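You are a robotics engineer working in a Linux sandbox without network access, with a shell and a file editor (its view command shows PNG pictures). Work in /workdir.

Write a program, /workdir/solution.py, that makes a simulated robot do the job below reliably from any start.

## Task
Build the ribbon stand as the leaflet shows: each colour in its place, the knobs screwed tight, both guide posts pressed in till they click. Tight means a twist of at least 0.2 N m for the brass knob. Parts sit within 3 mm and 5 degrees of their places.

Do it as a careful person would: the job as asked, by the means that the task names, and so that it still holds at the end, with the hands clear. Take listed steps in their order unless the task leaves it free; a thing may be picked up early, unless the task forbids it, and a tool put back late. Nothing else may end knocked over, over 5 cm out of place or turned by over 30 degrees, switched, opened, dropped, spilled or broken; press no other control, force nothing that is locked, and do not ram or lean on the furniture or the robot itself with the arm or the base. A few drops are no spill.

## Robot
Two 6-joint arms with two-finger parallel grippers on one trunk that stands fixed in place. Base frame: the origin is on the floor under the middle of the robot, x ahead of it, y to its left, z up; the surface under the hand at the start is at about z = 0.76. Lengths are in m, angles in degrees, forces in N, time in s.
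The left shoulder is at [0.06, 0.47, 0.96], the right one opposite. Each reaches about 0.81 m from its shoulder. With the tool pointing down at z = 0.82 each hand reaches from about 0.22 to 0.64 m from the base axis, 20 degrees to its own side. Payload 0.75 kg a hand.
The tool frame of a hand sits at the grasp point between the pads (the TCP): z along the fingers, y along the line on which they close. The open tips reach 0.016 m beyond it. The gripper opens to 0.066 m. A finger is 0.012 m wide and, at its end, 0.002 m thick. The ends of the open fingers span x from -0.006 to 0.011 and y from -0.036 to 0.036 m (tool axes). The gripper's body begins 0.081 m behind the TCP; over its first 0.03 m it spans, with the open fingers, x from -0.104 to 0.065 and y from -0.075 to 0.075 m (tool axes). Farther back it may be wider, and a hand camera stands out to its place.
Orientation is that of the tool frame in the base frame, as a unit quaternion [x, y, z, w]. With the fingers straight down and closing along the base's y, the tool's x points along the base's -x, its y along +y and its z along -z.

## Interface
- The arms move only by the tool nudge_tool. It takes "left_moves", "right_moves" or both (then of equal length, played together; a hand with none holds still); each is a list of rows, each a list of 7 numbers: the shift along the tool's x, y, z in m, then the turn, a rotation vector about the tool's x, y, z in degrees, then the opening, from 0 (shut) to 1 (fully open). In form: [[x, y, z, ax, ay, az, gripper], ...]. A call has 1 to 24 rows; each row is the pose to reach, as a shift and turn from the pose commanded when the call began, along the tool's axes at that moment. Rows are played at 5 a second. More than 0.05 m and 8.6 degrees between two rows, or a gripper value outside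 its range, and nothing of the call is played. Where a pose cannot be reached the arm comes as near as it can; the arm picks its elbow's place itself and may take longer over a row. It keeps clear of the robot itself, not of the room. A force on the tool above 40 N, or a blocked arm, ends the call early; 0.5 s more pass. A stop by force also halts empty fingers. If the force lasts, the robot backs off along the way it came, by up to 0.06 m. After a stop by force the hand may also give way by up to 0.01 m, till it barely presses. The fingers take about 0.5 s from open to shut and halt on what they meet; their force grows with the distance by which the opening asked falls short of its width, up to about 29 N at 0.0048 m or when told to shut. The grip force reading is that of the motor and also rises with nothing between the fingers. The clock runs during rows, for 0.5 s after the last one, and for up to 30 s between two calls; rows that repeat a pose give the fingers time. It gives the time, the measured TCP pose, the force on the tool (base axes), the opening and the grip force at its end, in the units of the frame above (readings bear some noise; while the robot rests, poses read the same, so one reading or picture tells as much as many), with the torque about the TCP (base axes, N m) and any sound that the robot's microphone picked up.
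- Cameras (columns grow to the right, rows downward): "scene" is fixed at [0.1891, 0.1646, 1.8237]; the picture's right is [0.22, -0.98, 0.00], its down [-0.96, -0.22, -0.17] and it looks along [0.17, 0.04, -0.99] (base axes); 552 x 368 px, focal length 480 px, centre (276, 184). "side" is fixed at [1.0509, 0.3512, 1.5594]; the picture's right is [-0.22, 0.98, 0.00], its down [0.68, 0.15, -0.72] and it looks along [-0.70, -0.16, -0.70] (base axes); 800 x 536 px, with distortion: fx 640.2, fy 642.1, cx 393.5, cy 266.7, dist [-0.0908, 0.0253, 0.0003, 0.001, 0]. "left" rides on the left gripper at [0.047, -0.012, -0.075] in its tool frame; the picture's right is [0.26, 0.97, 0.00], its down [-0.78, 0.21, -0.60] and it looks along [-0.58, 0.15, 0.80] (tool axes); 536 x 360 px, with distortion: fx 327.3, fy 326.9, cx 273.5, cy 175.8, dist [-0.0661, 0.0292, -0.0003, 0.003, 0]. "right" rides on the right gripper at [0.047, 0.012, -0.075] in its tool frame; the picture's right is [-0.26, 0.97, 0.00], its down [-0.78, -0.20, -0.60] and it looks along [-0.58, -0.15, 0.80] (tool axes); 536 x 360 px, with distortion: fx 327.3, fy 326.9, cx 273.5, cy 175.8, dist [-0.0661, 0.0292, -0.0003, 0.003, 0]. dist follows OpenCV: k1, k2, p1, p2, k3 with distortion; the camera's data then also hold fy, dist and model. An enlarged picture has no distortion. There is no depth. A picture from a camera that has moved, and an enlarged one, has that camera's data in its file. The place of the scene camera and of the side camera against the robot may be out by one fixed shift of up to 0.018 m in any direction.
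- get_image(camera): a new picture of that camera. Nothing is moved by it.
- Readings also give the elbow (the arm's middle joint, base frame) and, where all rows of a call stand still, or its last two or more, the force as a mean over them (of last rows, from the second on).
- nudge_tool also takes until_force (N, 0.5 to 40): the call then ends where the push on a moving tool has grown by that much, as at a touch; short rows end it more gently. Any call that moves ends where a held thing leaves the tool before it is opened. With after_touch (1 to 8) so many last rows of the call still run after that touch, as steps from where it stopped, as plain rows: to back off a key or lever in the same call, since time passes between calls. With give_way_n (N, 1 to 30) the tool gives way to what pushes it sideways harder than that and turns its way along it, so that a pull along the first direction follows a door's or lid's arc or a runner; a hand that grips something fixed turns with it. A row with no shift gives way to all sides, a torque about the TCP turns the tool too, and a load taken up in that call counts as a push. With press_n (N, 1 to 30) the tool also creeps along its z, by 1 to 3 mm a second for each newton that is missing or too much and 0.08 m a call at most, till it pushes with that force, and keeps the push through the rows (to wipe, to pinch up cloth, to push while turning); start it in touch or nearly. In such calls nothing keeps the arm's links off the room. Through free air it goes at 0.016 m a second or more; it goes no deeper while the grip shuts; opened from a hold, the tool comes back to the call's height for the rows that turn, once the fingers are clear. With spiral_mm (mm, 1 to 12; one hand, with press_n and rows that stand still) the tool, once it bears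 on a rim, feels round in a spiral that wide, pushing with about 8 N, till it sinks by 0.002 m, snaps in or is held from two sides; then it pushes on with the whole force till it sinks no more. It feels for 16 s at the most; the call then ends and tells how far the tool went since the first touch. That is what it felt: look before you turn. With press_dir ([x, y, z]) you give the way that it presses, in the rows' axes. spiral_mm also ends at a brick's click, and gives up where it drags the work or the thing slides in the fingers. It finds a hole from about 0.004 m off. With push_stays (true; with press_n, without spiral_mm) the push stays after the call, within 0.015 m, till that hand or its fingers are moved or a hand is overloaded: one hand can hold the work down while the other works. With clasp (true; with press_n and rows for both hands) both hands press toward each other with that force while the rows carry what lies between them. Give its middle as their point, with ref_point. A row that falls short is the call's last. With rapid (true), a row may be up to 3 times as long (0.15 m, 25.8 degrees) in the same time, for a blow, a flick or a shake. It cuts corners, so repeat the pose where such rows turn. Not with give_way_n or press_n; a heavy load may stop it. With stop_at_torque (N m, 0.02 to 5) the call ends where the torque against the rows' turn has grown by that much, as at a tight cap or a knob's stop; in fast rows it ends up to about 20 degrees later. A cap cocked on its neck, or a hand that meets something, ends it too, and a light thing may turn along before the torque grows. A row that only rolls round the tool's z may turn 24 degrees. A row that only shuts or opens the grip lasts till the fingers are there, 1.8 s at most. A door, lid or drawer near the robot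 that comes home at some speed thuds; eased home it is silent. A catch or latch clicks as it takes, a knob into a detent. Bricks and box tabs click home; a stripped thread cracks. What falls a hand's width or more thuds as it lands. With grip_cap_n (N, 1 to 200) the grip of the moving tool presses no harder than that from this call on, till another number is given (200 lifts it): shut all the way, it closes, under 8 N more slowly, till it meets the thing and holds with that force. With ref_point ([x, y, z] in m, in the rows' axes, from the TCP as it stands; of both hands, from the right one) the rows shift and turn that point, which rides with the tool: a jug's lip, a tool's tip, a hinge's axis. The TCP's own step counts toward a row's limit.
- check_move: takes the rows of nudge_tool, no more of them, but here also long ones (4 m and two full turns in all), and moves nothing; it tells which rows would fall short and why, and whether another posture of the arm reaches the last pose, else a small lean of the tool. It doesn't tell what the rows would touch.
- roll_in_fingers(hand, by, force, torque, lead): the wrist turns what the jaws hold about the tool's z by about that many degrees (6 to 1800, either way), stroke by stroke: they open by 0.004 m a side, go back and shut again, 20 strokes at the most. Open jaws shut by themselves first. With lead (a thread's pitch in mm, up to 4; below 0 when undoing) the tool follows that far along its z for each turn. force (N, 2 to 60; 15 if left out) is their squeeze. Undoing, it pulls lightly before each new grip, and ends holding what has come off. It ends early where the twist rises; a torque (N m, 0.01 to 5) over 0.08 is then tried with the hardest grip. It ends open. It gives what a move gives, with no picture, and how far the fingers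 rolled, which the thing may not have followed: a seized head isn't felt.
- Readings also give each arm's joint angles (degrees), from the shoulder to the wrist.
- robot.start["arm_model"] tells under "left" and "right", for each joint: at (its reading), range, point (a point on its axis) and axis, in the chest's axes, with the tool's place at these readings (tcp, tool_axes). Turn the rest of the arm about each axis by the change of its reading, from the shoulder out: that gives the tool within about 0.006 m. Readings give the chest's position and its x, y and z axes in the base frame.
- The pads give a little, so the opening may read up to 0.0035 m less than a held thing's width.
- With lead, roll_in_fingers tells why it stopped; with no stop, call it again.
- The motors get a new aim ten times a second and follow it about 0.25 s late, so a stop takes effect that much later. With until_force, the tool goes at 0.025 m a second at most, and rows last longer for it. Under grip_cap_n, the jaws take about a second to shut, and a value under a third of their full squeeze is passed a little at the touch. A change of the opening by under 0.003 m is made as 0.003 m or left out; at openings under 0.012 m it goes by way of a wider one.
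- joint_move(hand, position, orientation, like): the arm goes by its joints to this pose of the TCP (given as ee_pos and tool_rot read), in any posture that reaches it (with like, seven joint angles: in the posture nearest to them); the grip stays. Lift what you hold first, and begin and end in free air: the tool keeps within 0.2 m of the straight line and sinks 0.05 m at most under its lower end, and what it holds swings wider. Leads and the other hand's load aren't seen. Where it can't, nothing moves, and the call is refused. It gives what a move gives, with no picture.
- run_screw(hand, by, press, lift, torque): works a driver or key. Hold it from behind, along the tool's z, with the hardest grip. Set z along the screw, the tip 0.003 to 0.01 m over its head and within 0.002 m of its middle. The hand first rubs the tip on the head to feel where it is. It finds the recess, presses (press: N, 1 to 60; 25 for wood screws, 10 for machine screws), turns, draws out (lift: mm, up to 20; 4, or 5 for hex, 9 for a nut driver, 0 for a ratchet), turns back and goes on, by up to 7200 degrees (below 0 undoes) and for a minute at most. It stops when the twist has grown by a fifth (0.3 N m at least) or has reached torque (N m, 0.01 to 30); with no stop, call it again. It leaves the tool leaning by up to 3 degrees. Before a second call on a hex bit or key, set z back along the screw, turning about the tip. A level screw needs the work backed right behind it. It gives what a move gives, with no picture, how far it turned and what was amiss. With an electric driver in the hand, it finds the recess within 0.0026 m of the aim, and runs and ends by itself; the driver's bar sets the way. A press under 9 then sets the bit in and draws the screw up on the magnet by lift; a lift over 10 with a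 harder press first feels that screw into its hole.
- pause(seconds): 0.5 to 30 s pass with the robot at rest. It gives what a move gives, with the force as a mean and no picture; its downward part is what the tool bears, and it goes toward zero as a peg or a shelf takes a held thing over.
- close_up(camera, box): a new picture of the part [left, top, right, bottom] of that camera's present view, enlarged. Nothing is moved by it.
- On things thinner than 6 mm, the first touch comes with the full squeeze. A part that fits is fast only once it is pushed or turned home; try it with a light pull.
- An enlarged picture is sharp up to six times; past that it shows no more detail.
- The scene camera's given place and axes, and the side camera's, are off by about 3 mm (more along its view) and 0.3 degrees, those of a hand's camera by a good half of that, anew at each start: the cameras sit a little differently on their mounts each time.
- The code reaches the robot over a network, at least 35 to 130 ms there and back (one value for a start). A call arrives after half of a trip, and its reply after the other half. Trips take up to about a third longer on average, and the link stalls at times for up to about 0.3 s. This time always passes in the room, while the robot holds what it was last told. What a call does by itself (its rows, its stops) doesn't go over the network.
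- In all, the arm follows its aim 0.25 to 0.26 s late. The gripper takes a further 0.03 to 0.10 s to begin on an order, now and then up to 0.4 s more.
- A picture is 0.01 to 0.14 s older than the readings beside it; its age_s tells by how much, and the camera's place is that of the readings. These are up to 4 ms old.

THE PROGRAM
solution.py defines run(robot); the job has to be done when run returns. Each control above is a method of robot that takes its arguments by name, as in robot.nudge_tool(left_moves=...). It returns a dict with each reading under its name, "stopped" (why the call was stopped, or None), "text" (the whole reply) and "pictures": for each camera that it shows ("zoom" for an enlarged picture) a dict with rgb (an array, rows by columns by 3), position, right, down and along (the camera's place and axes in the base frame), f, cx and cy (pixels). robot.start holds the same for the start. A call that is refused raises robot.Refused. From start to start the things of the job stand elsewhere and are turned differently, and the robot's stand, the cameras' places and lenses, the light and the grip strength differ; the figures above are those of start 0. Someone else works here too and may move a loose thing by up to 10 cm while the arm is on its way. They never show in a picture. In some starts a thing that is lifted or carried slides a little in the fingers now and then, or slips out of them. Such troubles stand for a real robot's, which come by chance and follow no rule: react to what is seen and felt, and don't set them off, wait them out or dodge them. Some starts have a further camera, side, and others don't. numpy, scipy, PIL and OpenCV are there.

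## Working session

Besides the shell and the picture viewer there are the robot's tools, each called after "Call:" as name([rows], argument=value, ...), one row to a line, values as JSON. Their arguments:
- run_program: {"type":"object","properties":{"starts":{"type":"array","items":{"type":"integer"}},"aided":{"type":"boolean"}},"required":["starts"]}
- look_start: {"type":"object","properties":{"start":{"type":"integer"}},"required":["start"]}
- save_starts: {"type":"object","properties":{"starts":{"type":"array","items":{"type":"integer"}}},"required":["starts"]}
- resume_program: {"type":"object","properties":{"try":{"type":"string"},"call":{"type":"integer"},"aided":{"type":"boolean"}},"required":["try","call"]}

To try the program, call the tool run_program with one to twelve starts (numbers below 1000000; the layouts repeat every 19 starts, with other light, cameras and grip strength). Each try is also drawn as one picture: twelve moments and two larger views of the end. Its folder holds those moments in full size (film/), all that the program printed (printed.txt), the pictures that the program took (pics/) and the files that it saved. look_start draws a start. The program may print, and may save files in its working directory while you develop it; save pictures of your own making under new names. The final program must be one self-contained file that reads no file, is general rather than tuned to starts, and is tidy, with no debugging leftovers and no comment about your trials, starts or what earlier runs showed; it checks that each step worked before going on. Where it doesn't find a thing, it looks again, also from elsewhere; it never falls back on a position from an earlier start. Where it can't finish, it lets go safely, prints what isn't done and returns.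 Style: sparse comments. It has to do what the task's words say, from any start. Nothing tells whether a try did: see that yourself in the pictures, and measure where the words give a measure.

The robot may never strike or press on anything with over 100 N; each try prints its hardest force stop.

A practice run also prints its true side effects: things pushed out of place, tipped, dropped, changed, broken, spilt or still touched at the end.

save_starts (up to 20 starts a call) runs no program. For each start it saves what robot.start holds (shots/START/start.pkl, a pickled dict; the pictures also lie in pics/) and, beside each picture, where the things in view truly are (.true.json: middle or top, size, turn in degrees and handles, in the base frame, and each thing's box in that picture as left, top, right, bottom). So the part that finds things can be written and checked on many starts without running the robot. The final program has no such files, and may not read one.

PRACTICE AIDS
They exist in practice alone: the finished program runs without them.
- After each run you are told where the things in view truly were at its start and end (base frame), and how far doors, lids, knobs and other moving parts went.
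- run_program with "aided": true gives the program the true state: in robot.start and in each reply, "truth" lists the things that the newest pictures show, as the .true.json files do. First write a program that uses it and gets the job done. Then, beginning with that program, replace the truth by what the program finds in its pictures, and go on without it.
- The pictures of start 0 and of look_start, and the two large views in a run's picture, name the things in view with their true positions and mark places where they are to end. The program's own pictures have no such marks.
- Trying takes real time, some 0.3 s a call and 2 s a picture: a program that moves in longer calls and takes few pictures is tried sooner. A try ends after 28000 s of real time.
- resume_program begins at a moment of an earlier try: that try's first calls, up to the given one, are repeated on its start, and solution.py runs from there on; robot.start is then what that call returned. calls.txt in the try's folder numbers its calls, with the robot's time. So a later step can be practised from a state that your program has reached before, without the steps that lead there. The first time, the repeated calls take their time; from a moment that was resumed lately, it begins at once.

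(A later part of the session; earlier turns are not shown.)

View /workdir/work/a.png

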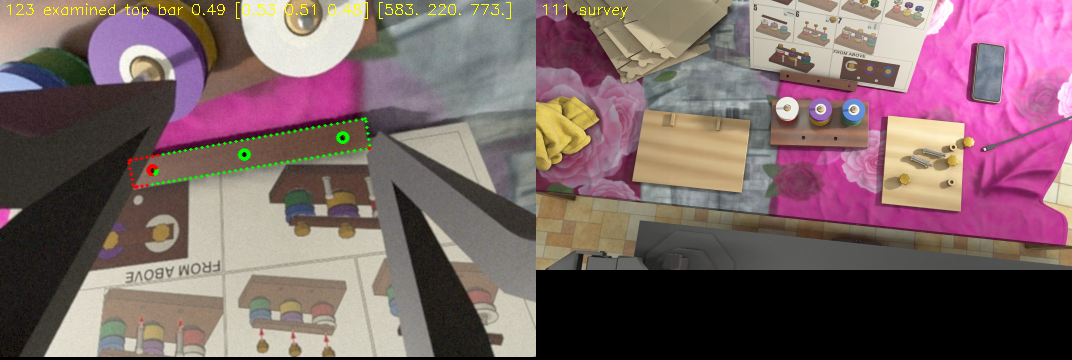

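```bash
cd /workdir; grep -h HEARD runs/039_*/log.txt | sed -E 's/HEARD [0-9]+ [0-9.]+//; s/[0-9]+\.?[0-9]*/N/g' | sort | uniq -c | sort -rn | cut -c1-330 | head -30; echo; grep -n -A75 "STEP guide post" runs/039_start1958/log.txt | tail -100 | cut -c1-190
```

```text
    176    ['stops so far: N, the hardest at N N'] {'stops so far': 'N, the hardest at N N'}
     44    ['stopped in row N (left hand): the torque grew by the amount asked; the commanded pose is now the measured one'] {}
     18    ['heard: snap'] {'heard': 'snap'}
      5    ['stops so far: N, the hardest at N N', 'stopped in row N (left hand): the force on the tool passed its limit at N N (the readings are from after the stop); the commanded pose is now the mea'] {'stops so far': 'N, the hardest at N N'}
      3    ['stopped in row N (left hand): the held thing left the tool; the commanded pose is now the measured one'] {}
      2    ['stopped in row N (right hand): the held thing left the tool; the commanded pose is now the measured one'] {}
      1    ['left hand out of reach, approached as far as the arm can: row N (row N: joint N at its end (N is at the shoulder); short by N m and N degrees)'] {'left hand out of reach, approached as far as the arm can': 'row N (row N: joint N at its end (N is at the shoulder); short by N m and N degrees)'}
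      1    ["left hand out of reach, approached as far as the arm can: row N (row N: the arm would meet the robot's body; short by N m and N degrees)"] {'left hand out of reach, approached as far as the arm can': "row N (row N: the arm would meet the robot's body; short by N m and N degrees)"}

972-  HEARD 1545 2409.8 ['stops so far: 4, the hardest at 40 N'] {'stops so far': '4, the hardest at 40 N'}
973-  HEARD 1546 2412.2 ['stops so far: 4, the hardest at 40 N'] {'stops so far': '4, the hardest at 40 N'}
974-  HEARD 1547 2412.9 ['stops so far: 4, the hardest at 40 N'] {'stops so far': '4, the hardest at 40 N'}
975-  HEARD 1548 2414.5 ['stops so far: 4, the hardest at 40 N'] {'stops so far': '4, the hardest at 40 N'}
976-  HEARD 1549 2415.9 ['stops so far: 4, the hardest at 40 N'] {'stops so far': '4, the hardest at 40 N'}
977-  HEARD 1550 2416.8 ['stops so far: 4, the hardest at 40 N'] {'stops so far': '4, the hardest at 40 N'}
978-    settled 1 [-0.77  0.09] above 4.0 askew -0.05
979-  HEARD 1551 2417.8 ['stops so far: 4, the hardest at 40 N'] {'stops so far': '4, the hardest at 40 N'}
980-  HEARD 1552 2418.8 ['stops so far: 4, the hardest at 40 N'] {'stops so far': '4, the hardest at 40 N'}
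981-    sunk 2 above 4.4 beyond 0.84 [ 8.6 -4.3 16.6]
982-  HEARD 1553 2419.7 ['stops so far: 4, the hardest at 40 N'] {'stops so far': '4, the hardest at 40 N'}
983-    push [ 2.5 -1.5 16.5] [566.26 208.55 832.54] 
984-  HEARD 1554 2420.7 ['stops so far: 4, the hardest at 40 N'] {'stops so far': '4, the hardest at 40 N'}
985-    push [ 0.8 -0.3 16.8] [566.25 208.66 832.54] 
986-  HEARD 1555 2421.6 ['stops so far: 4, the hardest at 40 N'] {'stops so far': '4, the hardest at 40 N'}
987-    push [ 7.9 -3.5 22.5] [566.35 208.66 832.53] 
988-  HEARD 1556 2422.6 ['stops so far: 4, the hardest at 40 N'] {'stops so far': '4, the hardest at 40 N'}
989-    push [ 3.9 -2.8 23. ] [566.35 208.76 832.53] 
990-  HEARD 1557 2423.5 ['stops so far: 4, the hardest at 40 N'] {'stops so far': '4, the hardest at 40 N'}
991-    push [11.9 -5.2 27.9] [566.28 208.79 832.46] 
992-  HEARD 1558 2424.5 ['stops so far: 4, the hardest at 40 N'] {'stops so far': '4, the hardest at 40 N'}
993-    push [ 1.4  0.  26. ] [566.28 208.86 832.46] 
994-  HEARD 1559 2425.5 ['stops so far: 4, the hardest at 40 N'] {'stops so far': '4, the hardest at 40 N'}
995-    push [ 1.3 -0.4 28.5] [566.28 208.96 832.46] 
996-  HEARD 1560 2426.4 ['stops so far: 4, the hardest at 40 N'] {'stops so far': '4, the hardest at 40 N'}
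997-    push [-2.9  3.1 27.9] [566.19 208.96 832.55] 
998-  HEARD 1561 2427.4 ['stops so far: 4, the hardest at 40 N'] {'stops so far': '4, the hardest at 40 N'}
999-    push [-0.9  0.3 32.8] [566.14 209.06 832.53] 
1000-  HEARD 1562 2428.6 ['stops so far: 5, the hardest at 40 N', 'stopped in row 2 (left hand): the force on the tool passed its limit at 40 N (the readings are from after the stop); the co
1001-TROUBLE the left arm was stopped: stopped in row 2 (left hand): the force on the tool passed its limit at 40 N (the readings are from after the stop); the commanded pose is now the meas
1002-  HEARD 1563 2429.6 ['stops so far: 5, the hardest at 40 N'] {'stops so far': '5, the hardest at 40 N'}
1003-  HEARD 1564 2430.5 ['stops so far: 5, the hardest at 40 N'] {'stops so far': '5, the hardest at 40 N'}
1004-  HEARD 1565 2431.9 ['stops so far: 5, the hardest at 40 N'] {'stops so far': '5, the hardest at 40 N'}
1005-  HEARD 1566 2433.2 ['stops so far: 5, the hardest at 40 N'] {'stops so far': '5, the hardest at 40 N'}
1006-  HEARD 1567 2434.3 ['stops so far: 5, the hardest at 40 N'] {'stops so far': '5, the hardest at 40 N'}
1007-  HEARD 1568 2435.6 ['stops so far: 5, the hardest at 40 N'] {'stops so far': '5, the hardest at 40 N'}
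1008-  HEARD 1569 2441.0 ['stops so far: 5, the hardest at 40 N'] {'stops so far': '5, the hardest at 40 N'}
1009-  HEARD 1570 2443.6 ['stops so far: 5, the hardest at 40 N'] {'stops so far': '5, the hardest at 40 N'}
1010-  #210 survey
1011-  #211 fit base 0.67 [-0.4 -1.2  0.1] [ 0.  -0.   0.2] 
1012:STEP guide post True
1013-  SNAP 1585 step 2443.6 cpu 115
1014-  HEARD 1586 2452.8 ['stops so far: 5, the hardest at 40 N'] {'stops so far': '5, the hardest at 40 N'}
1015-  HEARD 1587 2455.3 ['stops so far: 5, the hardest at 40 N'] {'stops so far': '5, the hardest at 40 N'}
1016-  HEARD 1588 2456.4 ['stops so far: 5, the hardest at 40 N'] {'stops so far': '5, the hardest at 40 N'}
1017-  #212 fit base 0.74 [0.2 0.9 0.2] [-0.   0.  -0.1] 
1018-  HEARD 1590 2460.2 ['stops so far: 5, the hardest at 40 N'] {'stops so far': '5, the hardest at 40 N'}
1019-  HEARD 1591 2461.2 ['stops so far: 5, the hardest at 40 N'] {'stops so far': '5, the hardest at 40 N'}
1020-  HEARD 1593 2466.7 ['stops so far: 5, the hardest at 40 N'] {'stops so far': '5, the hardest at 40 N'}
1021-  HEARD 1594 2468.1 ['stops so far: 5, the hardest at 40 N'] {'stops so far': '5, the hardest at 40 N'}
1022-  HEARD 1595 2469.1 ['stops so far: 5, the hardest at 40 N'] {'stops so far': '5, the hardest at 40 N'}
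1023-    peg -0.0 -6.8
1024-  #213 examined guide post 0.62 [0.72 0.62 0.61] [564. 210. 803.] 0.21 [0. 0. 0.] [0. 0. 0.] 
1025-  seat [-0.88  1.65  0.59] 0.8
1026-  HEARD 1597 2474.8 ['stops so far: 5, the hardest at 40 N'] {'stops so far': '5, the hardest at 40 N'}
1027-  HEARD 1598 2477.1 ['stops so far: 5, the hardest at 40 N'] {'stops so far': '5, the hardest at 40 N'}
1028-  HEARD 1599 2477.9 ['stops so far: 5, the hardest at 40 N'] {'stops so far': '5, the hardest at 40 N'}
1029-  HEARD 1600 2479.4 ['stops so far: 5, the hardest at 40 N'] {'stops so far': '5, the hardest at 40 N'}
1030-  HEARD 1601 2480.8 ['stops so far: 5, the hardest at 40 N'] {'stops so far': '5, the hardest at 40 N'}
1031-  HEARD 1602 2481.8 ['stops so far: 5, the hardest at 40 N'] {'stops so far': '5, the hardest at 40 N'}
1032-  HEARD 1603 2482.7 ['stops so far: 5, the hardest at 40 N'] {'stops so far': '5, the hardest at 40 N'}
1033-    settled 2 [0.53 0.  ] above 5.7 askew -0.12
1034-  HEARD 1604 2483.7 ['stops so far: 5, the hardest at 40 N'] {'stops so far': '5, the hardest at 40 N'}
1035-  HEARD 1605 2484.7 ['stops so far: 5, the hardest at 40 N'] {'stops so far': '5, the hardest at 40 N'}
1036-    sunk 2 above 4.5 beyond 0.83 [ 3.5 -2.2 12.3]
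1037-  HEARD 1606 2485.6 ['stops so far: 5, the hardest at 40 N'] {'stops so far': '5, the hardest at 40 N'}
1038-    push [-6.3  3.1 11.2] [564.71 210.04 832.85] 
1039-  HEARD 1607 2486.6 ['stops so far: 5, the hardest at 40 N'] {'stops so far': '5, the hardest at 40 N'}
1040-    push [-10.    4.8  15.3] [564.82 210.13 832.75] 
1041-  HEARD 1608 2487.5 ['stops so far: 5, the hardest at 40 N'] {'stops so far': '5, the hardest at 40 N'}
1042-    push [ 8.8 -4.4 20.6] [564.86 210.23 832.68] 
1043-  HEARD 1609 2488.5 ['stops so far: 5, the hardest at 40 N'] {'stops so far': '5, the hardest at 40 N'}
1044-    push [13.7 -6.6 24.4] [564.85 210.23 832.67] 
1045-  HEARD 1610 2489.4 ['stops so far: 5, the hardest at 40 N'] {'stops so far': '5, the hardest at 40 N'}
1046-    push [17.9 -6.5 27.3] [564.85 210.38 832.6 ] 
1047-  HEARD 1611 2490.4 ['stops so far: 5, the hardest at 40 N'] {'stops so far': '5, the hardest at 40 N'}
1048-    push [18.2 -7.4 30.7] [564.81 210.44 832.6 ] 
1049-  HEARD 1612 2491.4 ['stops so far: 5, the hardest at 40 N'] {'stops so far': '5, the hardest at 40 N'}
1050-    push [20.7 -8.7 32.9] [564.78 210.45 832.5 ] 
1051-  HEARD 1613 2492.3 ['stops so far: 5, the hardest at 40 N'] {'stops so far': '5, the hardest at 40 N'}
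1052-    push [-10.1   5.4  24.3] [564.46 210.55 832.78] 
1053-  HEARD 1614 2493.3 ['stops so far: 5, the hardest at 40 N'] {'stops so far': '5, the hardest at 40 N'}
1054-    push [ 2.9 -0.7 32. ] [564.37 210.65 832.78] 
1055-  HEARD 1615 2494.3 ['stops so far: 5, the hardest at 40 N'] {'stops so far': '5, the hardest at 40 N'}
1056-    push [ 6.5 -2.4 35.4] [564.38 210.75 832.68] 
1057-  HEARD 1616 2495.2 ['stops so far: 5, the hardest at 40 N'] {'stops so far': '5, the hardest at 40 N'}
1058-  HEARD 1617 2496.6 ['stops so far: 5, the hardest at 40 N'] {'stops so far': '5, the hardest at 40 N'}
1059-  HEARD 1618 2497.6 ['stops so far: 5, the hardest at 40 N'] {'stops so far': '5, the hardest at 40 N'}
1060-  #214 fit base 0.82 [-0.1  0.1 -0. ] [ 0.  -0.  -0.2] 
1061-  #215 fit guide post 0.67 [-1.5 -0.7  0.6] [-0.   0.4 -0. ] 
1062-  seat [-1.65  0.44  0.62] 0.4
1063-  HEARD 1620 2498.9 ['stops so far: 5, the hardest at 40 N'] {'stops so far': '5, the hardest at 40 N'}
1064-  HEARD 1621 2499.7 ['stops so far: 5, the hardest at 40 N'] {'stops so far': '5, the hardest at 40 N'}
1065-  HEARD 1622 2501.0 ['stops so far: 5, the hardest at 40 N'] {'stops so far': '5, the hardest at 40 N'}
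1066-  HEARD 1623 2502.6 ['stops so far: 5, the hardest at 40 N'] {'stops so far': '5, the hardest at 40 N'}
1067-  HEARD 1624 2503.7 ['stops so far: 5, the hardest at 40 N'] {'stops so far': '5, the hardest at 40 N'}
1068-  HEARD 1625 2504.8 ['stops so far: 5, the hardest at 40 N'] {'stops so far': '5, the hardest at 40 N'}
1069-  HEARD 1626 2510.2 ['stops so far: 5, the hardest at 40 N'] {'stops so far': '5, the hardest at 40 N'}
1070-  HEARD 1627 2512.8 ['stops so far: 5, the hardest at 40 N'] {'stops so far': '5, the hardest at 40 N'}
1071-CPU 116.74889901
```

```bash
cd /workdir; grep -v "stops so far: [0-9], the hardest at 40 N'\] " runs/039_start1958/log.txt | awk '/STEP guide post/{f=1} f' | head -130 | cut -c1-170; grep -h "seat \[" runs/039_*/log.txt | wc -l
```

```text
STEP guide post False
  SNAP 1160 step 1854.5 cpu 78
  plan None inf
  #159 fit base 0.79 [ 0.   0.5 -0.5] [ 0.4 -0.1 -0.3] 
  handover 90 0.5
  #160 fit guide post 0.59 [ 0.4 -0.1  0.3] [-0.6  0.8 -0.2] 
    peg 2.5 -0.0
  #161 fit guide post 0.68 [ 0.7 -0.2 -0.4] [ 0.  -0.8 -0.2] 
  #162 fit guide post 0.69 [0.1 0.2 0.4] [-0.3  0.5 -0.4] 
    settled 0 [0.12 1.2 ] above -0.0 askew 0.35
    settled 0 [ 0.02 -0.89] above 6.3 askew -0.22
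    sunk 1 above 1.0 beyond 0.10 [0.3 1.8 5.4]
  gripped 0.012 20.2 [-1.06  1.05 -1.06]
  #163 held guide post 0.81 [-0.4 -0.4  0.3] [0.  0.1 0.1] G [-20.4  -0.4  10.8] [ 1. -0.  0.] w 11.8
  #164 held guide post 0.77 [-0.4 -0.   0.3] [ 0.  -0.3 -0.2] G [-20.8  -0.3  10.9] [ 1.   -0.01  0.01] w 11.6
  #165 offered post 0.68 [ 1.5 -0.7 -1.1] [-0.8  0.3 -0.5] 
  #166 offered post 0.70 [ 0.5  0.  -0.1] [0.5 0.  0.2] 
    settled 1 [-0.38  0.42] above 6.6 askew -0.16
    sunk 1 above -2.5 beyond -0.32 [-3.5  7.2 -0.9]
  gripped 0.0144 [1.94 0.43 2.65]
  #167 held guide post 0.75 [0.7 0.4 0.7] [0.1 0.3 0. ] G [ 1.4 -0.8 60. ] [ 0.    0.01 -1.  ] w 14.4
  SNAP 1203 fetched 1929.9 cpu 81
  #168 held guide post 0.72 [ 0.2  0.1 -0.3] [-0.2  0.1 -0. ] G [ 1.7 -0.6 59.7] [ 0.    0.01 -1.  ] w 14.4
  #169 fit base 0.86 [ 0.  -0.3 -0.1] [-0.   0.  -0.1] 
    settled 4 [0.15 0.27] above 2.0 askew 0.33
    sunk 4 above 2.4 beyond 0.79 [-2.9  2.1 10.4]
  entered -8.1 [-1.41  1.52  2.94]
  #170 fit base 0.82 [0.1 0.3 0. ] [-0.   0.   0.2] 
  #171 fit guide post 0.81 [0.1 0.6 0.5] [-1.   1.1 -0. ] 
  seat [0.44 0.42 0.51] 1.5
    settled 0 [-0.52  0.85] above 8.8 askew -0.08
    sunk 3 above 5.2 beyond 1.33 [ 7.1 -3.3 13.3]
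  HEARD 1227 1956.3 ['heard: snap'] {'heard': 'snap'}
    push [ 5.7 -3.5 19.3] [506.01 155.06 832.31] snap
  #172 fit base 0.79 [ 0.3 -0.  -0. ] [ 0.   0.1 -0.1] 
  #173 fit guide post 0.82 [-0.   0.4 -0.7] [-1.1  1.1 -0. ] 
  seat [ 0.24  0.36 -0.71] 1.6
STEP guide post False
  SNAP 1231 step 1959.4 cpu 81
  plan None inf
  handover 90 0.4
  #174 fit guide post 0.14 [-1.5 -9.7 -0.5] [ 0.   2.1 -0.9] 
TROUBLE the guide post is not where it was seen
  #175 survey
  #176 fit base 0.73 [ 0.3 -0.4 -1.4] [-0.   0.1  0. ] 
STEP guide post True
  SNAP 1260 step 1994.5 cpu 84
  #177 fit base 0.86 [-1.7 -0.3  1.6] [-0.2  0.2 -0.1] 
    peg -0.0 -12.3
  #178 examined guide post 0.13 [0.2  0.16 0.19] [568. 209. 802.] 0.01 [0. 0. 0.] [0. 0. 0.] 
  found guide post [('0.27', [501.0, -71.0, 778.0], '0.02'), ('0.24', [407.0, 156.0, 868.0], '0.97'), ('0.21', [478.0, -71.0, 799.0], '0.97'), ('0.19', [423.0, 190.0, 868
  found guide post [('0.35', [500.0, -71.0, 780.0], '0.01'), ('0.21', [478.0, -78.0, 799.0], '-0.99'), ('0.15', [502.0, -73.0, 797.0], '0.98'), ('0.13', [517.0, -69.0, 77
    peg 4.3 -10.9
  #179 examined guide post 0.66 [0.65 0.72 0.6 ] [501. -71. 779.] 0.30 [0. 0. 0.] [0. 0. 0.] 
    peg 4.8 -11.4
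  #180 examined guide post 0.65 [0.65 0.71 0.6 ] [501. -71. 779.] 0.30 [0. 0. 0.] [0. 0. 0.] 
    peg 4.6 -0.0
  #181 examined guide post 0.31 [0.45 0.24 0.38] [481. -78. 799.] 0.26 [0. 0. 0.] [0. 0. 0.] 
    peg 0.6 -10.1
  #182 examined guide post 0.28 [0.36 0.26 0.29] [503. -73. 798.] 0.16 [0. 0. 0.] [0. 0. 0.] 
  plan None inf
  handover 90 4.2
  #183 fit guide post 0.61 [-0.3 -0.5 -0.2] [ 0.  -0.2  0.7] 
    peg 1.1 -6.7
  #184 fit guide post 0.70 [0.1 0.4 0.5] [ 0.1 -0.3  0. ] 
    settled 1 [-0.78  0.29] above -0.5 askew -0.12
    settled 3 [0.43 0.99] above 4.6 askew -0.96
    sunk 2 above 4.0 beyond 0.80 [ 6.   3.6 12. ]
  gripped 0.0108 20.4 [-0.94  3.69 -4.65]
    slid 0.5540998028403135 0.7091312380891696
  #185 held guide post 0.71 [-1.3 -0.8  3. ] [ 0.1 -8.  -1.5] G [-21.1   0.3  13.3] [ 0.99 -0.04  0.13] w 10.8
  #186 held guide post 0.77 [-0.4  0.1  0.4] [-0.  -0.2  0.3] G [-21.4   0.2  13.6] [ 0.99 -0.03  0.14] w 10.6
  #187 offered post 0.58 [ 2.4 -0.4  0.6] [0.2 0.  0. ] 
  #188 offered post 0.62 [-0.3 -0.2 -0.4] [-0.  -0.2  0.1] 
    settled 2 [0.71 0.41] above 3.8 askew 1.05
    sunk 1 above 0.2 beyond 0.04 [-2.1  1.4  2.5]
  gripped 0.0144 [-0.1  -0.02 -0.14]
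  #189 held guide post 0.71 [-0.5  0.   0.9] [-0.9  5.1  0. ] G [ 4.3  0.7 63. ] [-0.08 -0.02 -1.  ] w 14.4
  SNAP 1329 fetched 2139.3 cpu 95
    slid 0.6633874527049264 0.7362897239927032
  #190 held guide post 0.74 [-1.6  0.3  2.3] [-0.3  5.9  0.1] G [ 5.6  1.2 64.9] [-0.18 -0.02 -0.98] w 14.4
  #191 fit base nan [-0. -0.  0.] [-0.   0.   0.1] 
    settled 1 [ 0.11 -0.42] above 6.4 askew 0.25
    sunk 1 above 0.6 beyond -0.89 [-19.4   8.9   0.2]
  entered -9.9 [-0.5   1.06  1.15]
  #192 fit base 0.79 [-0.4  0.1  0.1] [-0.   0.  -0.1] 
  #193 fit guide post 0.74 [-0.7  0.   0.8] [ 0.6 -0.7  0. ] 
  seat [-0.5   0.46  0.84] 0.9
    settled 1 [-0.71  0.77] above 4.2 askew -0.03
  HEARD 1349 2163.2 ['heard: snap'] {'heard': 'snap'}
    sunk 4 above 4.5 beyond 0.57 [-16.3   9.3  12.7]
    push [14.  -4.3 20.4] [566.46 208.02 833.55] 
    push [-16.8   9.3  17.3] [566.51 208.02 833.55] 
    push [-5.4  4.6 21.5] [566.55 208.03 833.54] 
    push [15.1 -4.8 28.8] [566.68 208.12 833.47] 
    push [ 1.7  0.3 28.9] [566.64 208.16 833.38] 
    push [-16.6   7.3  26.7] [566.79 208.51 833.39] 
  HEARD 1356 2170.1 ['stops so far: 1, the hardest at 40 N', 'stopped in row 2 (left hand): the force on the tool passed its limit at 40 N (the readings are from after th
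TROUBLE the left arm was stopped: stopped in row 2 (left hand): the force on the tool passed its limit at 40 N (the readings are from after the stop); the commanded pose 
  #194 survey
  #195 fit base 0.69 [ 2.1  0.1 -0.9] [0.  0.  0.1] 
STEP guide post True
  SNAP 1379 step 2184.5 cpu 98
  #196 fit base 0.76 [-1.3 -0.   0.1] [-0.1  0.3 -0.2] 
    peg -0.0 -7.2
  #197 examined guide post 0.63 [0.71 0.59 0.68] [564. 209. 803.] 0.20 [0. 0. 0.] [0. 0. 0.] 
  seat [0.05 0.11 1.08] 1.1
    settled 0 [0.2  0.76] above 6.8 askew -0.24
    sunk 3 above 4.5 beyond 1.14 [ 6.4 -2.8 12.2]
    push [ 5.6 -3.1 14.9] [564.29 208.35 832.74] 
    push [13.9 -7.1 19.1] [564.24 208.42 832.75] 
    push [ 4.5 -1.  18.8] [564.27 208.53 832.67] 
    push [11.6 -6.2 25.1] [564.27 208.53 832.67] 
    push [ 6.9 -3.1 24.7] [564.28 208.63 832.67] 
    push [ 2.3 -0.1 25.9] [564.18 208.63 832.67] 
    push [-10.4   4.6  24.2] [564.16 208.73 832.65] 
    push [ 0.1  0.4 29.8] [564.16 208.73 832.65] 
  HEARD 1407 2233.7 ['stops so far: 2, the hardest at 40 N', 'stopped in row 2 (left hand): the force on the tool passed its limit at 40 N (the readings are from after th
TROUBLE the left arm was stopped: stopped in row 2 (left hand): the force on the tool passed its limit at 40 N (the readings are from after the stop); the commanded pose 
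  #198 survey
  #199 fit base 0.68 [ 1.4  0.  -0. ] [ 0.  -0.   0.2] 
STEP guide post True
  SNAP 1430 step 2248.8 cpu 103
  #200 fit base 0.75 [-0.2  0.9  0.6] [-0.2  0.2 -0.1] 
    peg -0.0 -4.7
  #201 examined guide post 0.66 [0.71 0.64 0.69] [564. 209. 804.] 0.19 [0. 0. 0.] [0. 0. 0.] 
  seat [-1.55  0.22  1.94] 0.9
    settled 2 [ 0.19 -0.06] above 6.6 askew 0.16
    sunk 1 above 3.3 beyond 0.52 [ 4.1 -2.2 10.5]
    push [-0.2  0.5 10.2] [564.46 208.75 832.9 ] 
181
```

```bash
cd /workdir; for s in 1970 1958; do echo == $s; grep -v "HEARD" runs/039_start$s/log.txt | grep -B48 -A6 "TROUBLE the knob is not on its stud" | cut -c1-130 | head -64; done
```

```text
== 1970
== 1958
    stroke twist 0.06 w 26.4 [ 1.5 -0.7  9. ]
    tips above bar 6.6
    regrip [-1.19 -0.82  3.14] tilt 0.6
    settled 0 [-0.13 -1.78] above 4.0 askew 0.19
    sunk 1 above -1.6 beyond 0.01 [-7.4  3.4  1.2]
    regrip [ 0.15 -2.04  1.65] tilt 1.0
    settled 4 [-0.71 -0.02] above 1.9 askew 0.01
    push [-10.9   6.2   4.3] [488.75 225.11 871.16] 
    push [ 5.  -2.4 15.7] [488.94 225.21 871.06] 
    stroke twist 0.03 w 26.4 [ 2.7 -1.2  5.6]
    tips above bar 7.8
    regrip [-4.58 -0.03  0.68] tilt 0.4
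    settled 3 [-0.66  0.09] above 0.3 askew 0.75
    push [0.3 0.3 6.4] [487.96 225.91 869.67] 
    push [-5.6  2.7  7.7] [488.05 225.91 869.67] 
    push [-1.5  0.4 14.5] [488.09 226.08 869.58] 
    stroke twist -0.04 w 26.4 [-0.1  0.1  6.6]
    tips above bar 6.3
    regrip [-1.53 -0.66  2.6 ] tilt 1.3
    settled 1 [ 0.36 -0.31] above 0.0 askew 0.86
    push [ 5.2 -2.4 12.7] [487.07 226.36 868.19] 
    stroke twist 0.02 w 26.4 [-2.7  0.6  6.5]
    tips above bar 4.8
    regrip [-0.64 -0.6   4.67] tilt 1.8
    settled 1 [0.13 0.09] above 3.6 askew 0.64
    sunk 1 above -1.4 beyond -0.02 [-7.9  4.4 -0.2]
    regrip [0.18 0.32 1.44] tilt 1.3
    settled 0 [0.18 0.32] above -0.0 askew 0.00
    push [-10.    7.5   4. ] [487.36 225.53 868.93] 
    push [ 3.7 -0.1 12.5] [487.46 225.63 868.83] 
    push [ 1.8 -0.5  4.2] [486.77 228.29 867.04] 
    push [-4.4  1.6  1.1] [486.7  228.37 866.96] 
    push [ 8.2 -3.5  8.9] [486.7  228.36 866.95] 
    push [ 3.5 -2.6 10.3] [486.7  228.37 866.95] 
    tighten j6 78.2 lag 2.68 twist 0.35 w 26.4 [-0.6 -0.6  7.3]
    tighten j6 81.2 lag 2.68 twist 0.26 w 26.4 [10.5 -4.4 12.6]
    tighten j6 84.3 lag 2.64 twist 0.33 w 26.4 [ 3.2 -1.5 10.2]
    tighten j6 87.7 lag 2.23 twist 0.21 w 26.4 [ 4.  -1.8  8.9]
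    tighten j6 90.6 lag 2.30 twist 0.18 w 26.0 [11.4 -4.8 12.6]
    tighten j6 93.9 lag 2.01 twist 0.21 w 26.0 [ 4.2 -1.8  5.8]
    tighten j6 96.6 lag 2.32 twist 0.27 w 26.0 [1.1 2.1 6.1]
    tighten j6 100.5 lag 1.46 twist 0.01 w 25.6 [-0.5  0.7  5.2]
    tighten j6 102.6 lag 2.30 twist 0.17 w 25.2 [ 5.2 -2.3  6.8]
    tighten j6 105.8 lag 2.14 twist 0.15 w 25.0 [1.  1.4 4.4]
    stroke twist 0.15 w 25.0 [1.  1.4 4.4]
    tips above bar 5.5
    regrip [-4.83 -4.92 -0.24] tilt 0.9
    settled 3 [-0.52 -0.25] above 12.8 askew 0.57
TROUBLE the knob is not on its stud
  #131 survey
  #132 fit base 0.64 [ 9.6 -0.4 -1.6] [-0.   0.1  1.2] 
STEP knob True
  SNAP 932 step 1456.7 cpu 66
  #133 fit base 0.62 [-0.5 -0.2  2. ] [-0.1  0.1  0.2] 
  #134 examined knob 0.67 [0.69 0.68 0.66] [497. 225. 863.] 0.50 [0. 0. 0.] [0. 0. 0.] 
```

```bash
cd /workdir; cat work/kn.py; python work/kn.py 039 | cut -c1-220
```

```text
import re,glob,sys
for f in sorted(glob.glob('/workdir/runs/%s_*/log.txt'%sys.argv[1])):
    L=open(f).read().split('\n'); on=False; line=''
    print('==',f.split('/')[-2])
    for l in L:
        if l.startswith('STEP'):
            if on and line: print('  ',line,'strokes',n,'tw',tw)
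            on='knob' in l; line=''; n=0; tw=[]; G=''
        if not on: continue
        m=re.search(r'held knob (\S+).*G \[(.*?)\] \[(.*?)\]',l)
        if m: g=[float(x) for x in m[2].split()]; a=[float(x) for x in m[3].split()]; G='G(%.1f %.1f %.1f t%.0f)'%(*g,57*a[0])
        m=re.search(r'entered (\S+)',l)
        if m: line+=G+' e'+m[1]+' '
        if 'stroke twist' in l: n+=1
        m=re.search(r'tighten j6 (\S+) lag (\S+) twist (\S+)',l)
        if m: tw.append(float(m[3]))
        if 'stroke twist' in l and tw and tw[-1]!='|': tw.append('|')
        if 'TROUBLE' in l and line: line+=l[7:]+' '
== 039_start1957
   G(0.6 0.2 19.7 t0) e-1.8  strokes 7 tw [0.29, 0.31, 0.38, 0.37, 0.34, 0.3, 0.24, 0.3, 0.45, '|']
   G(-2.3 0.2 15.6 t1) e-1.2  strokes 7 tw [0.34, 0.42, 0.5, '|']
   G(-1.2 0.1 20.7 t-1) e-1.8  strokes 7 tw [0.28, 0.36, 0.41, 0.46, '|']
== 039_start1958
   G(-0.8 -0.1 20.7 t-0) e-1.5  strokes 9 tw [0.25, 0.35, 0.26, 0.28, 0.21, 0.19, 0.24, 0.27, 0.31, 0.15, '|', 0.27, 0.31, 0.32, 0.31, 0.21, 0.17, 0.18, 0.16, 0.3, 0.33, '|', 0.12, 0.23, 0.27, 0.26, 0.16, 0.35, 0.31, 0.2
   G(-2.0 0.0 18.7 t0) e-1.5  the knob is not on its stud  strokes 7 tw [0.35, 0.26, 0.33, 0.21, 0.18, 0.21, 0.27, 0.01, 0.17, 0.15, '|']
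   G(-1.4 -0.2 21.7 t1) e-1.4  strokes 7 tw [0.28, 0.3, 0.27, 0.26, 0.21, 0.23, 0.22, 0.3, 0.33, 0.39, '|']
== 039_start1961
   G(0.9 -0.1 19.0 t-1) e-2.1  strokes 8 tw [0.27, 0.28, 0.31, 0.27, 0.21, 0.23, '|', 0.31, 0.31, 0.29, 0.27, 0.17, 0.19, 0.28, 0.34, 0.37, 0.37, '|']
   G(-0.6 -0.3 19.4 t0) e-1.7  strokes 8 tw [0.3, 0.23, 0.25, 0.15, 0.14, 0.16, 0.26, '|', 0.29, 0.28, 0.26, 0.19, 0.15, 0.25, 0.23, 0.39, 0.36, 0.34, '|']
   G(0.1 -1.0 20.2 t-1) e-1.3  strokes 9 tw [0.29, 0.23, 0.23, 0.16, 0.1, 0.16, 0.26, 0.3, 0.35, '|', 0.19, 0.13, 0.13, 0.21, 0.3, 0.33, 0.26, 0.28, 0.23, 0.2, '|', 0.17, 0.19, 0.12, 0.22, 0.26, 0.28, 0.31, 0.27, 0.27, 0
== 039_start1963
== 039_start1965
   G(-0.1 -0.2 21.6 t-0) e-0.6  strokes 8 tw [0.33, 0.37, 0.31, 0.3, 0.22, 0.23, 0.26, 0.31, '|', 0.35, 0.33, 0.27, 0.3, 0.16, 0.17, 0.25, 0.27, 0.38, 0.29, '|']
   G(-1.3 -0.0 21.4 t1) e0.2 G(-1.3 -0.0 21.4 t1) e0.9  strokes 9 tw [0.24, 0.35, 0.3, 0.25, 0.2, 0.18, 0.21, 0.33, 0.32, 0.36, '|', 0.31, 0.26, 0.28, 0.25, 0.19, 0.23, 0.28, 0.4, 0.37, 0.27, '|']
   G(-2.1 -0.0 20.9 t1) e0.4 G(-2.0 -0.0 20.9 t1) e1.3 G(-2.1 -0.0 20.9 t0) e0.9  the knob is not on its stud  strokes 1 tw []
   G(-1.4 0.3 19.5 t1) e0.2 G(-0.9 0.3 19.7 t1) e0.1  strokes 8 tw [0.22, 0.33, 0.3, 0.33, 0.33, 0.3, 0.24, 0.33, 0.38, 0.47, '|']
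== 039_start1968
   G(0.8 -0.1 23.2 t0) e-2.3  strokes 7 tw [0.18, 0.26, 0.32, 0.36, 0.37, 0.32, 0.39, 0.22, 0.23, 0.29, '|']
   G(-0.8 -0.1 21.0 t0) e-2.7  strokes 7 tw [0.3, 0.35, 0.41, 0.43, '|']
== 039_start1969
   G(-2.4 0.1 16.7 t1) e-1.1  strokes 8 tw [0.31, 0.33, 0.4, 0.47, '|']
   G(0.0 0.5 20.7 t-0) e-2.3  strokes 8 tw [0.23, 0.4, 0.45, '|']
   G(0.5 0.1 23.0 t1) e-2.7  strokes 7 tw [0.3, 0.29, 0.34, 0.4, 0.38, 0.36, '|']
== 039_start1970
   G(1.1 0.1 17.7 t-0) e-1.6  strokes 9 tw [0.36, 0.34, 0.36, 0.35, 0.17, 0.22, 0.27, 0.21, 0.23, 0.11, '|', 0.21, 0.15, 0.1, 0.17, 0.29, 0.26, 0.26, 0.11, 0.2, 0.23, '|', 0.3, 0.27, 0.41, 0.41, 0.17, 0.26, 0.36, 0.3, 0.
   G(1.9 0.3 22.2 t-5) e-1.5  strokes 7 tw [0.32, 0.35, 0.35, 0.27, 0.23, 0.21, 0.24, 0.31, 0.29, 0.4, '|']
   G(-1.0 0.2 21.6 t-0) e-1.4  strokes 7 tw [0.33, 0.38, 0.36, 0.31, 0.32, 0.25, 0.16, 0.21, 0.3, 0.37, '|']
== 039_start1972
   G(-0.2 0.2 18.7 t-4) e-0.4  strokes 7 tw [0.26, 0.31, 0.41, 0.4, 0.34, 0.32, 0.3, 0.2, 0.27, 0.27, '|']
   G(-3.0 0.9 17.3 t1) e-1.2  strokes 7 tw [0.28, 0.35, 0.36, 0.46, '|']
   G(1.3 0.5 20.0 t-5) e0.4 G(1.1 0.4 20.2 t-5) e-0.2  strokes 7 tw [0.28, 0.32, 0.28, 0.23, 0.36, 0.4, 0.4, 0.44, '|']
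== 039_start1973
   G(0.4 -0.1 16.7 t-1) e-1.8  strokes 7 tw [0.28, 0.18, 0.23, 0.2, 0.22, 0.26, 0.35, 0.43, '|']
   G(1.0 0.0 19.6 t-1) e-2.0  strokes 8 tw [0.28, 0.22, 0.28, 0.17, 0.16, 0.17, 0.21, '|', 0.28, 0.15, 0.18, 0.15, 0.2, 0.21, 0.31, 0.29, 0.36, 0.29, '|']
   G(3.0 -0.3 26.3 t-1) e-0.0 G(2.6 -0.2 27.7 t-2) e-1.4  strokes 9 tw [0.28, 0.28, 0.24, 0.25, 0.26, 0.15, 0.19, 0.18, 0.24, '|', 0.24, 0.29, 0.13, 0.14, 0.17, 0.24, 0.28, 0.32, 0.3, 0.28, '|', 0.29, 0.28, 0.22, 0.2, 0.
== 039_start1974
== 039_start1975
   G(0.1 0.2 20.8 t-0) e-0.6  strokes 7 tw [0.31, 0.32, 0.4, 0.42, '|']
   G(-1.6 0.3 18.8 t-1) e-1.8  strokes 7 tw [0.38, 0.44, '|']
   G(0.0 -0.0 21.0 t-1) e-0.2 G(0.3 0.0 20.9 t-1) e0.4  strokes 7 tw [0.27, 0.29, 0.37, 0.44, '|']
```

```bash
cd /workdir; for f in runs/0{27,39}_*/log.txt; do echo $f | cut -c6-18; grep -v HEARD $f | awk '/^STEP/{on=($0~/top bar/); g=0} on&&/SNAP.*fetched/{g=1} on&&g&&/fit base|entered/' | head -5 | cut -c1-70 | tr '\n' '|'; echo; done | paste - - | cut -c1-260
```

```text
027_start1919	  #97 fit base nan [ 0.1  0.4 -0. ] [ 0.  -0.   0.1] |  entered -5.2 [-1.37  0.92 11.55]|  #98 fit base 0.76 [-0.3  0.3 -0.2] [ 0.1 -0.1  0.1] |
027_start1920	  #97 fit base 0.84 [ 0.4  0.4 -0.4] [-0.1  0.1 -0.5] |  entered -5.9 [-0.53  0.89 10.85]|  #98 fit base 0.72 [-0.4 -0.5  0.3] [ 0.2 -0.1  0.5] |
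027_start1923	  #106 fit base 0.57 [0.4 1.  0.8] [ 0.  -0.1  0.3] |  entered -7.7 [-0.27 -0.07  8.98]|  #107 fit base 0.77 [-0.9 -1.1 -0.9] [ 0.   0.1 -0.2] |
027_start1925	  #102 fit base 0.80 [ 0.2 -0.  -0.6] [-0.1 -0.1  0.1] |
027_start1927	  #98 fit base 0.87 [-0.5  0.2 -0. ] [0.  0.1 0.1] |  entered -6.8 [ 0.4 -1.1  9.9]|  #99 fit base 0.80 [ 0.2 -0.1 -0.1] [ 0.  0. -0.] |
027_start1928	  #96 fit base nan [ 0.  -0.1 -0.1] [-0. -0. -0.] |  entered -5.4 [-0.16  0.78 11.33]|  #97 fit base 0.70 [-0.1  0.1  0. ] [ 0.  0. -0.] |
027_start1930	  #115 fit base 0.84 [ 0.5 -0.5  0.6] [-0.   0.  -0.1] |  entered -5.7 [ 0.09 -1.29 10.95]|  #116 fit base 0.70 [-0.7 -0.3  0.3] [-0.2 -0.1  0.1] |
027_start1931	  #93 fit base 0.79 [-0.5  0.3  0.3] [-0.  0.  0.] |  entered -5.4 [-0.38 -0.99 11.3 ]|  #94 fit base 0.75 [ 0.3 -0.6  0.4] [ 0.1 -0.   0. ] |
027_start1932	  #82 fit base nan [-0.   0.1  0.1] [ 0.  -0.   0.2] |  entered -6.1 [-0.49  0.85 10.63]|  #83 fit base 0.70 [-0.1 -0.1  0.1] [0.1 0.1 0.1] |
027_start1933	  #96 fit base nan [-0.3 -0.2  0.5] [ 0.  -0.  -0.1] |  entered -5.1 [ 1.17 -0.57 11.58]|  #97 fit base 0.68 [-0.5 -0.1  0.6] [-0.1  0.2  0.1] |
027_start1934	
027_start1940	  #94 fit base nan [-0.5  0.  -0.2] [-0.   0.1  0. ] |  entered -5.6 [ 0.94 -0.77 11.08]|  #95 fit base 0.76 [-0.8  0.3  0.1] [0.1 0.  0.1] |
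039_start1957	  #116 fit base nan [0.  0.  0.2] [-0.  -0.   0.1] |  entered -6.0 [-0.67  1.07 10.66]|  #117 fit base 0.76 [-0.   0.4 -0.1] [ 0.1 -0.1  0. ] |
039_start1958	  #101 fit base nan [ 0.2  0.5 -0. ] [0. 0. 0.] |  entered -9.0 [-0.51  1.13  7.7 ]|  #102 fit base 0.75 [-0.   0.1 -0.1] [0.1 0.  0. ] |
039_start1961	  #98 fit base 0.55 [0.6 0.9 1. ] [ 0.  -0.  -0.1] |  entered -6.8 [-0.84 -0.    9.93]|  #99 fit base 0.76 [-0.5 -0.6 -0.8] [0.  0.  0.2] |
039_start1963	  #88 fit base 0.59 [1.5 0.1 0.2] [ 0.  -0.1 -0. ] |  entered -1.9 [ 0.94  1.24 14.82]|  #90 fit base 0.31 [ 0.8 -0.4  0.2] [-0.  -0.   0.3] |  #91 fit base 0.82 [ 0.8 -0.   5.4] [ 0.   0.  -0.6] |  entered -7.1 [-0.31 -0.1   9.62]|
039_start1965	  #88 fit base 0.91 [-0.3 -0.3 -0.1] [-0.  -0.   0.1] |  entered -5.5 [ 1.36 -0.15 11.23]|  #89 fit base 0.75 [0.3 0.2 0.4] [-0.  -0.   0.1] |
039_start1968	  #116 fit base 0.87 [ 0.1 -0.4  0.5] [0. 0. 0.] |  entered -5.6 [-0.19 -0.91 11.14]|  #117 fit base 0.77 [-0.3 -0.3  0.3] [-0.1 -0.1 -0.1] |
039_start1969	  #86 fit base 0.73 [0.9 0.6 1.2] [-0.  -0.1  0. ] |  entered -5.7 [-0.5  -1.69 11.01]|  #87 fit base 0.71 [-0.9 -0.4 -0.6] [ 0.2 -0.  -0.1] |
039_start1970	  #87 fit base 0.80 [-0.1  0.2 -0. ] [0.  0.  0.1] |  entered -5.5 [-0.19  0.39 11.2 ]|  #88 fit base 0.69 [ 0.2 -0.  -0.1] [ 0.1 -0.   0. ] |
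039_start1972	  #103 fit base 0.84 [-0.5  0.1 -0.1] [ 0. -0.  0.] |  entered -6.8 [ 0.51 -1.08  9.93]|  #104 fit base 0.68 [0.5 0.1 0. ] [-0.1  0.   0.1] |
039_start1973	  #87 fit base 0.73 [0.1 0.4 0.2] [ 0. -0.  0.] |  entered -5.0 [-1.19 -0.65 11.66]|  #88 fit base 0.72 [-0.4 -0.2 -0.6] [ 0.1 -0.  -0.1] |
039_start1974	
039_start1975	  #92 fit base 0.95 [-0.3 -0.1 -0.2] [-0.   0.   0.1] |  entered -6.0 [ 1.12 -1.11 10.7 ]|  #93 fit base 0.77 [-0.3 -0.   0.2] [0.  0.1 0.1] |
```

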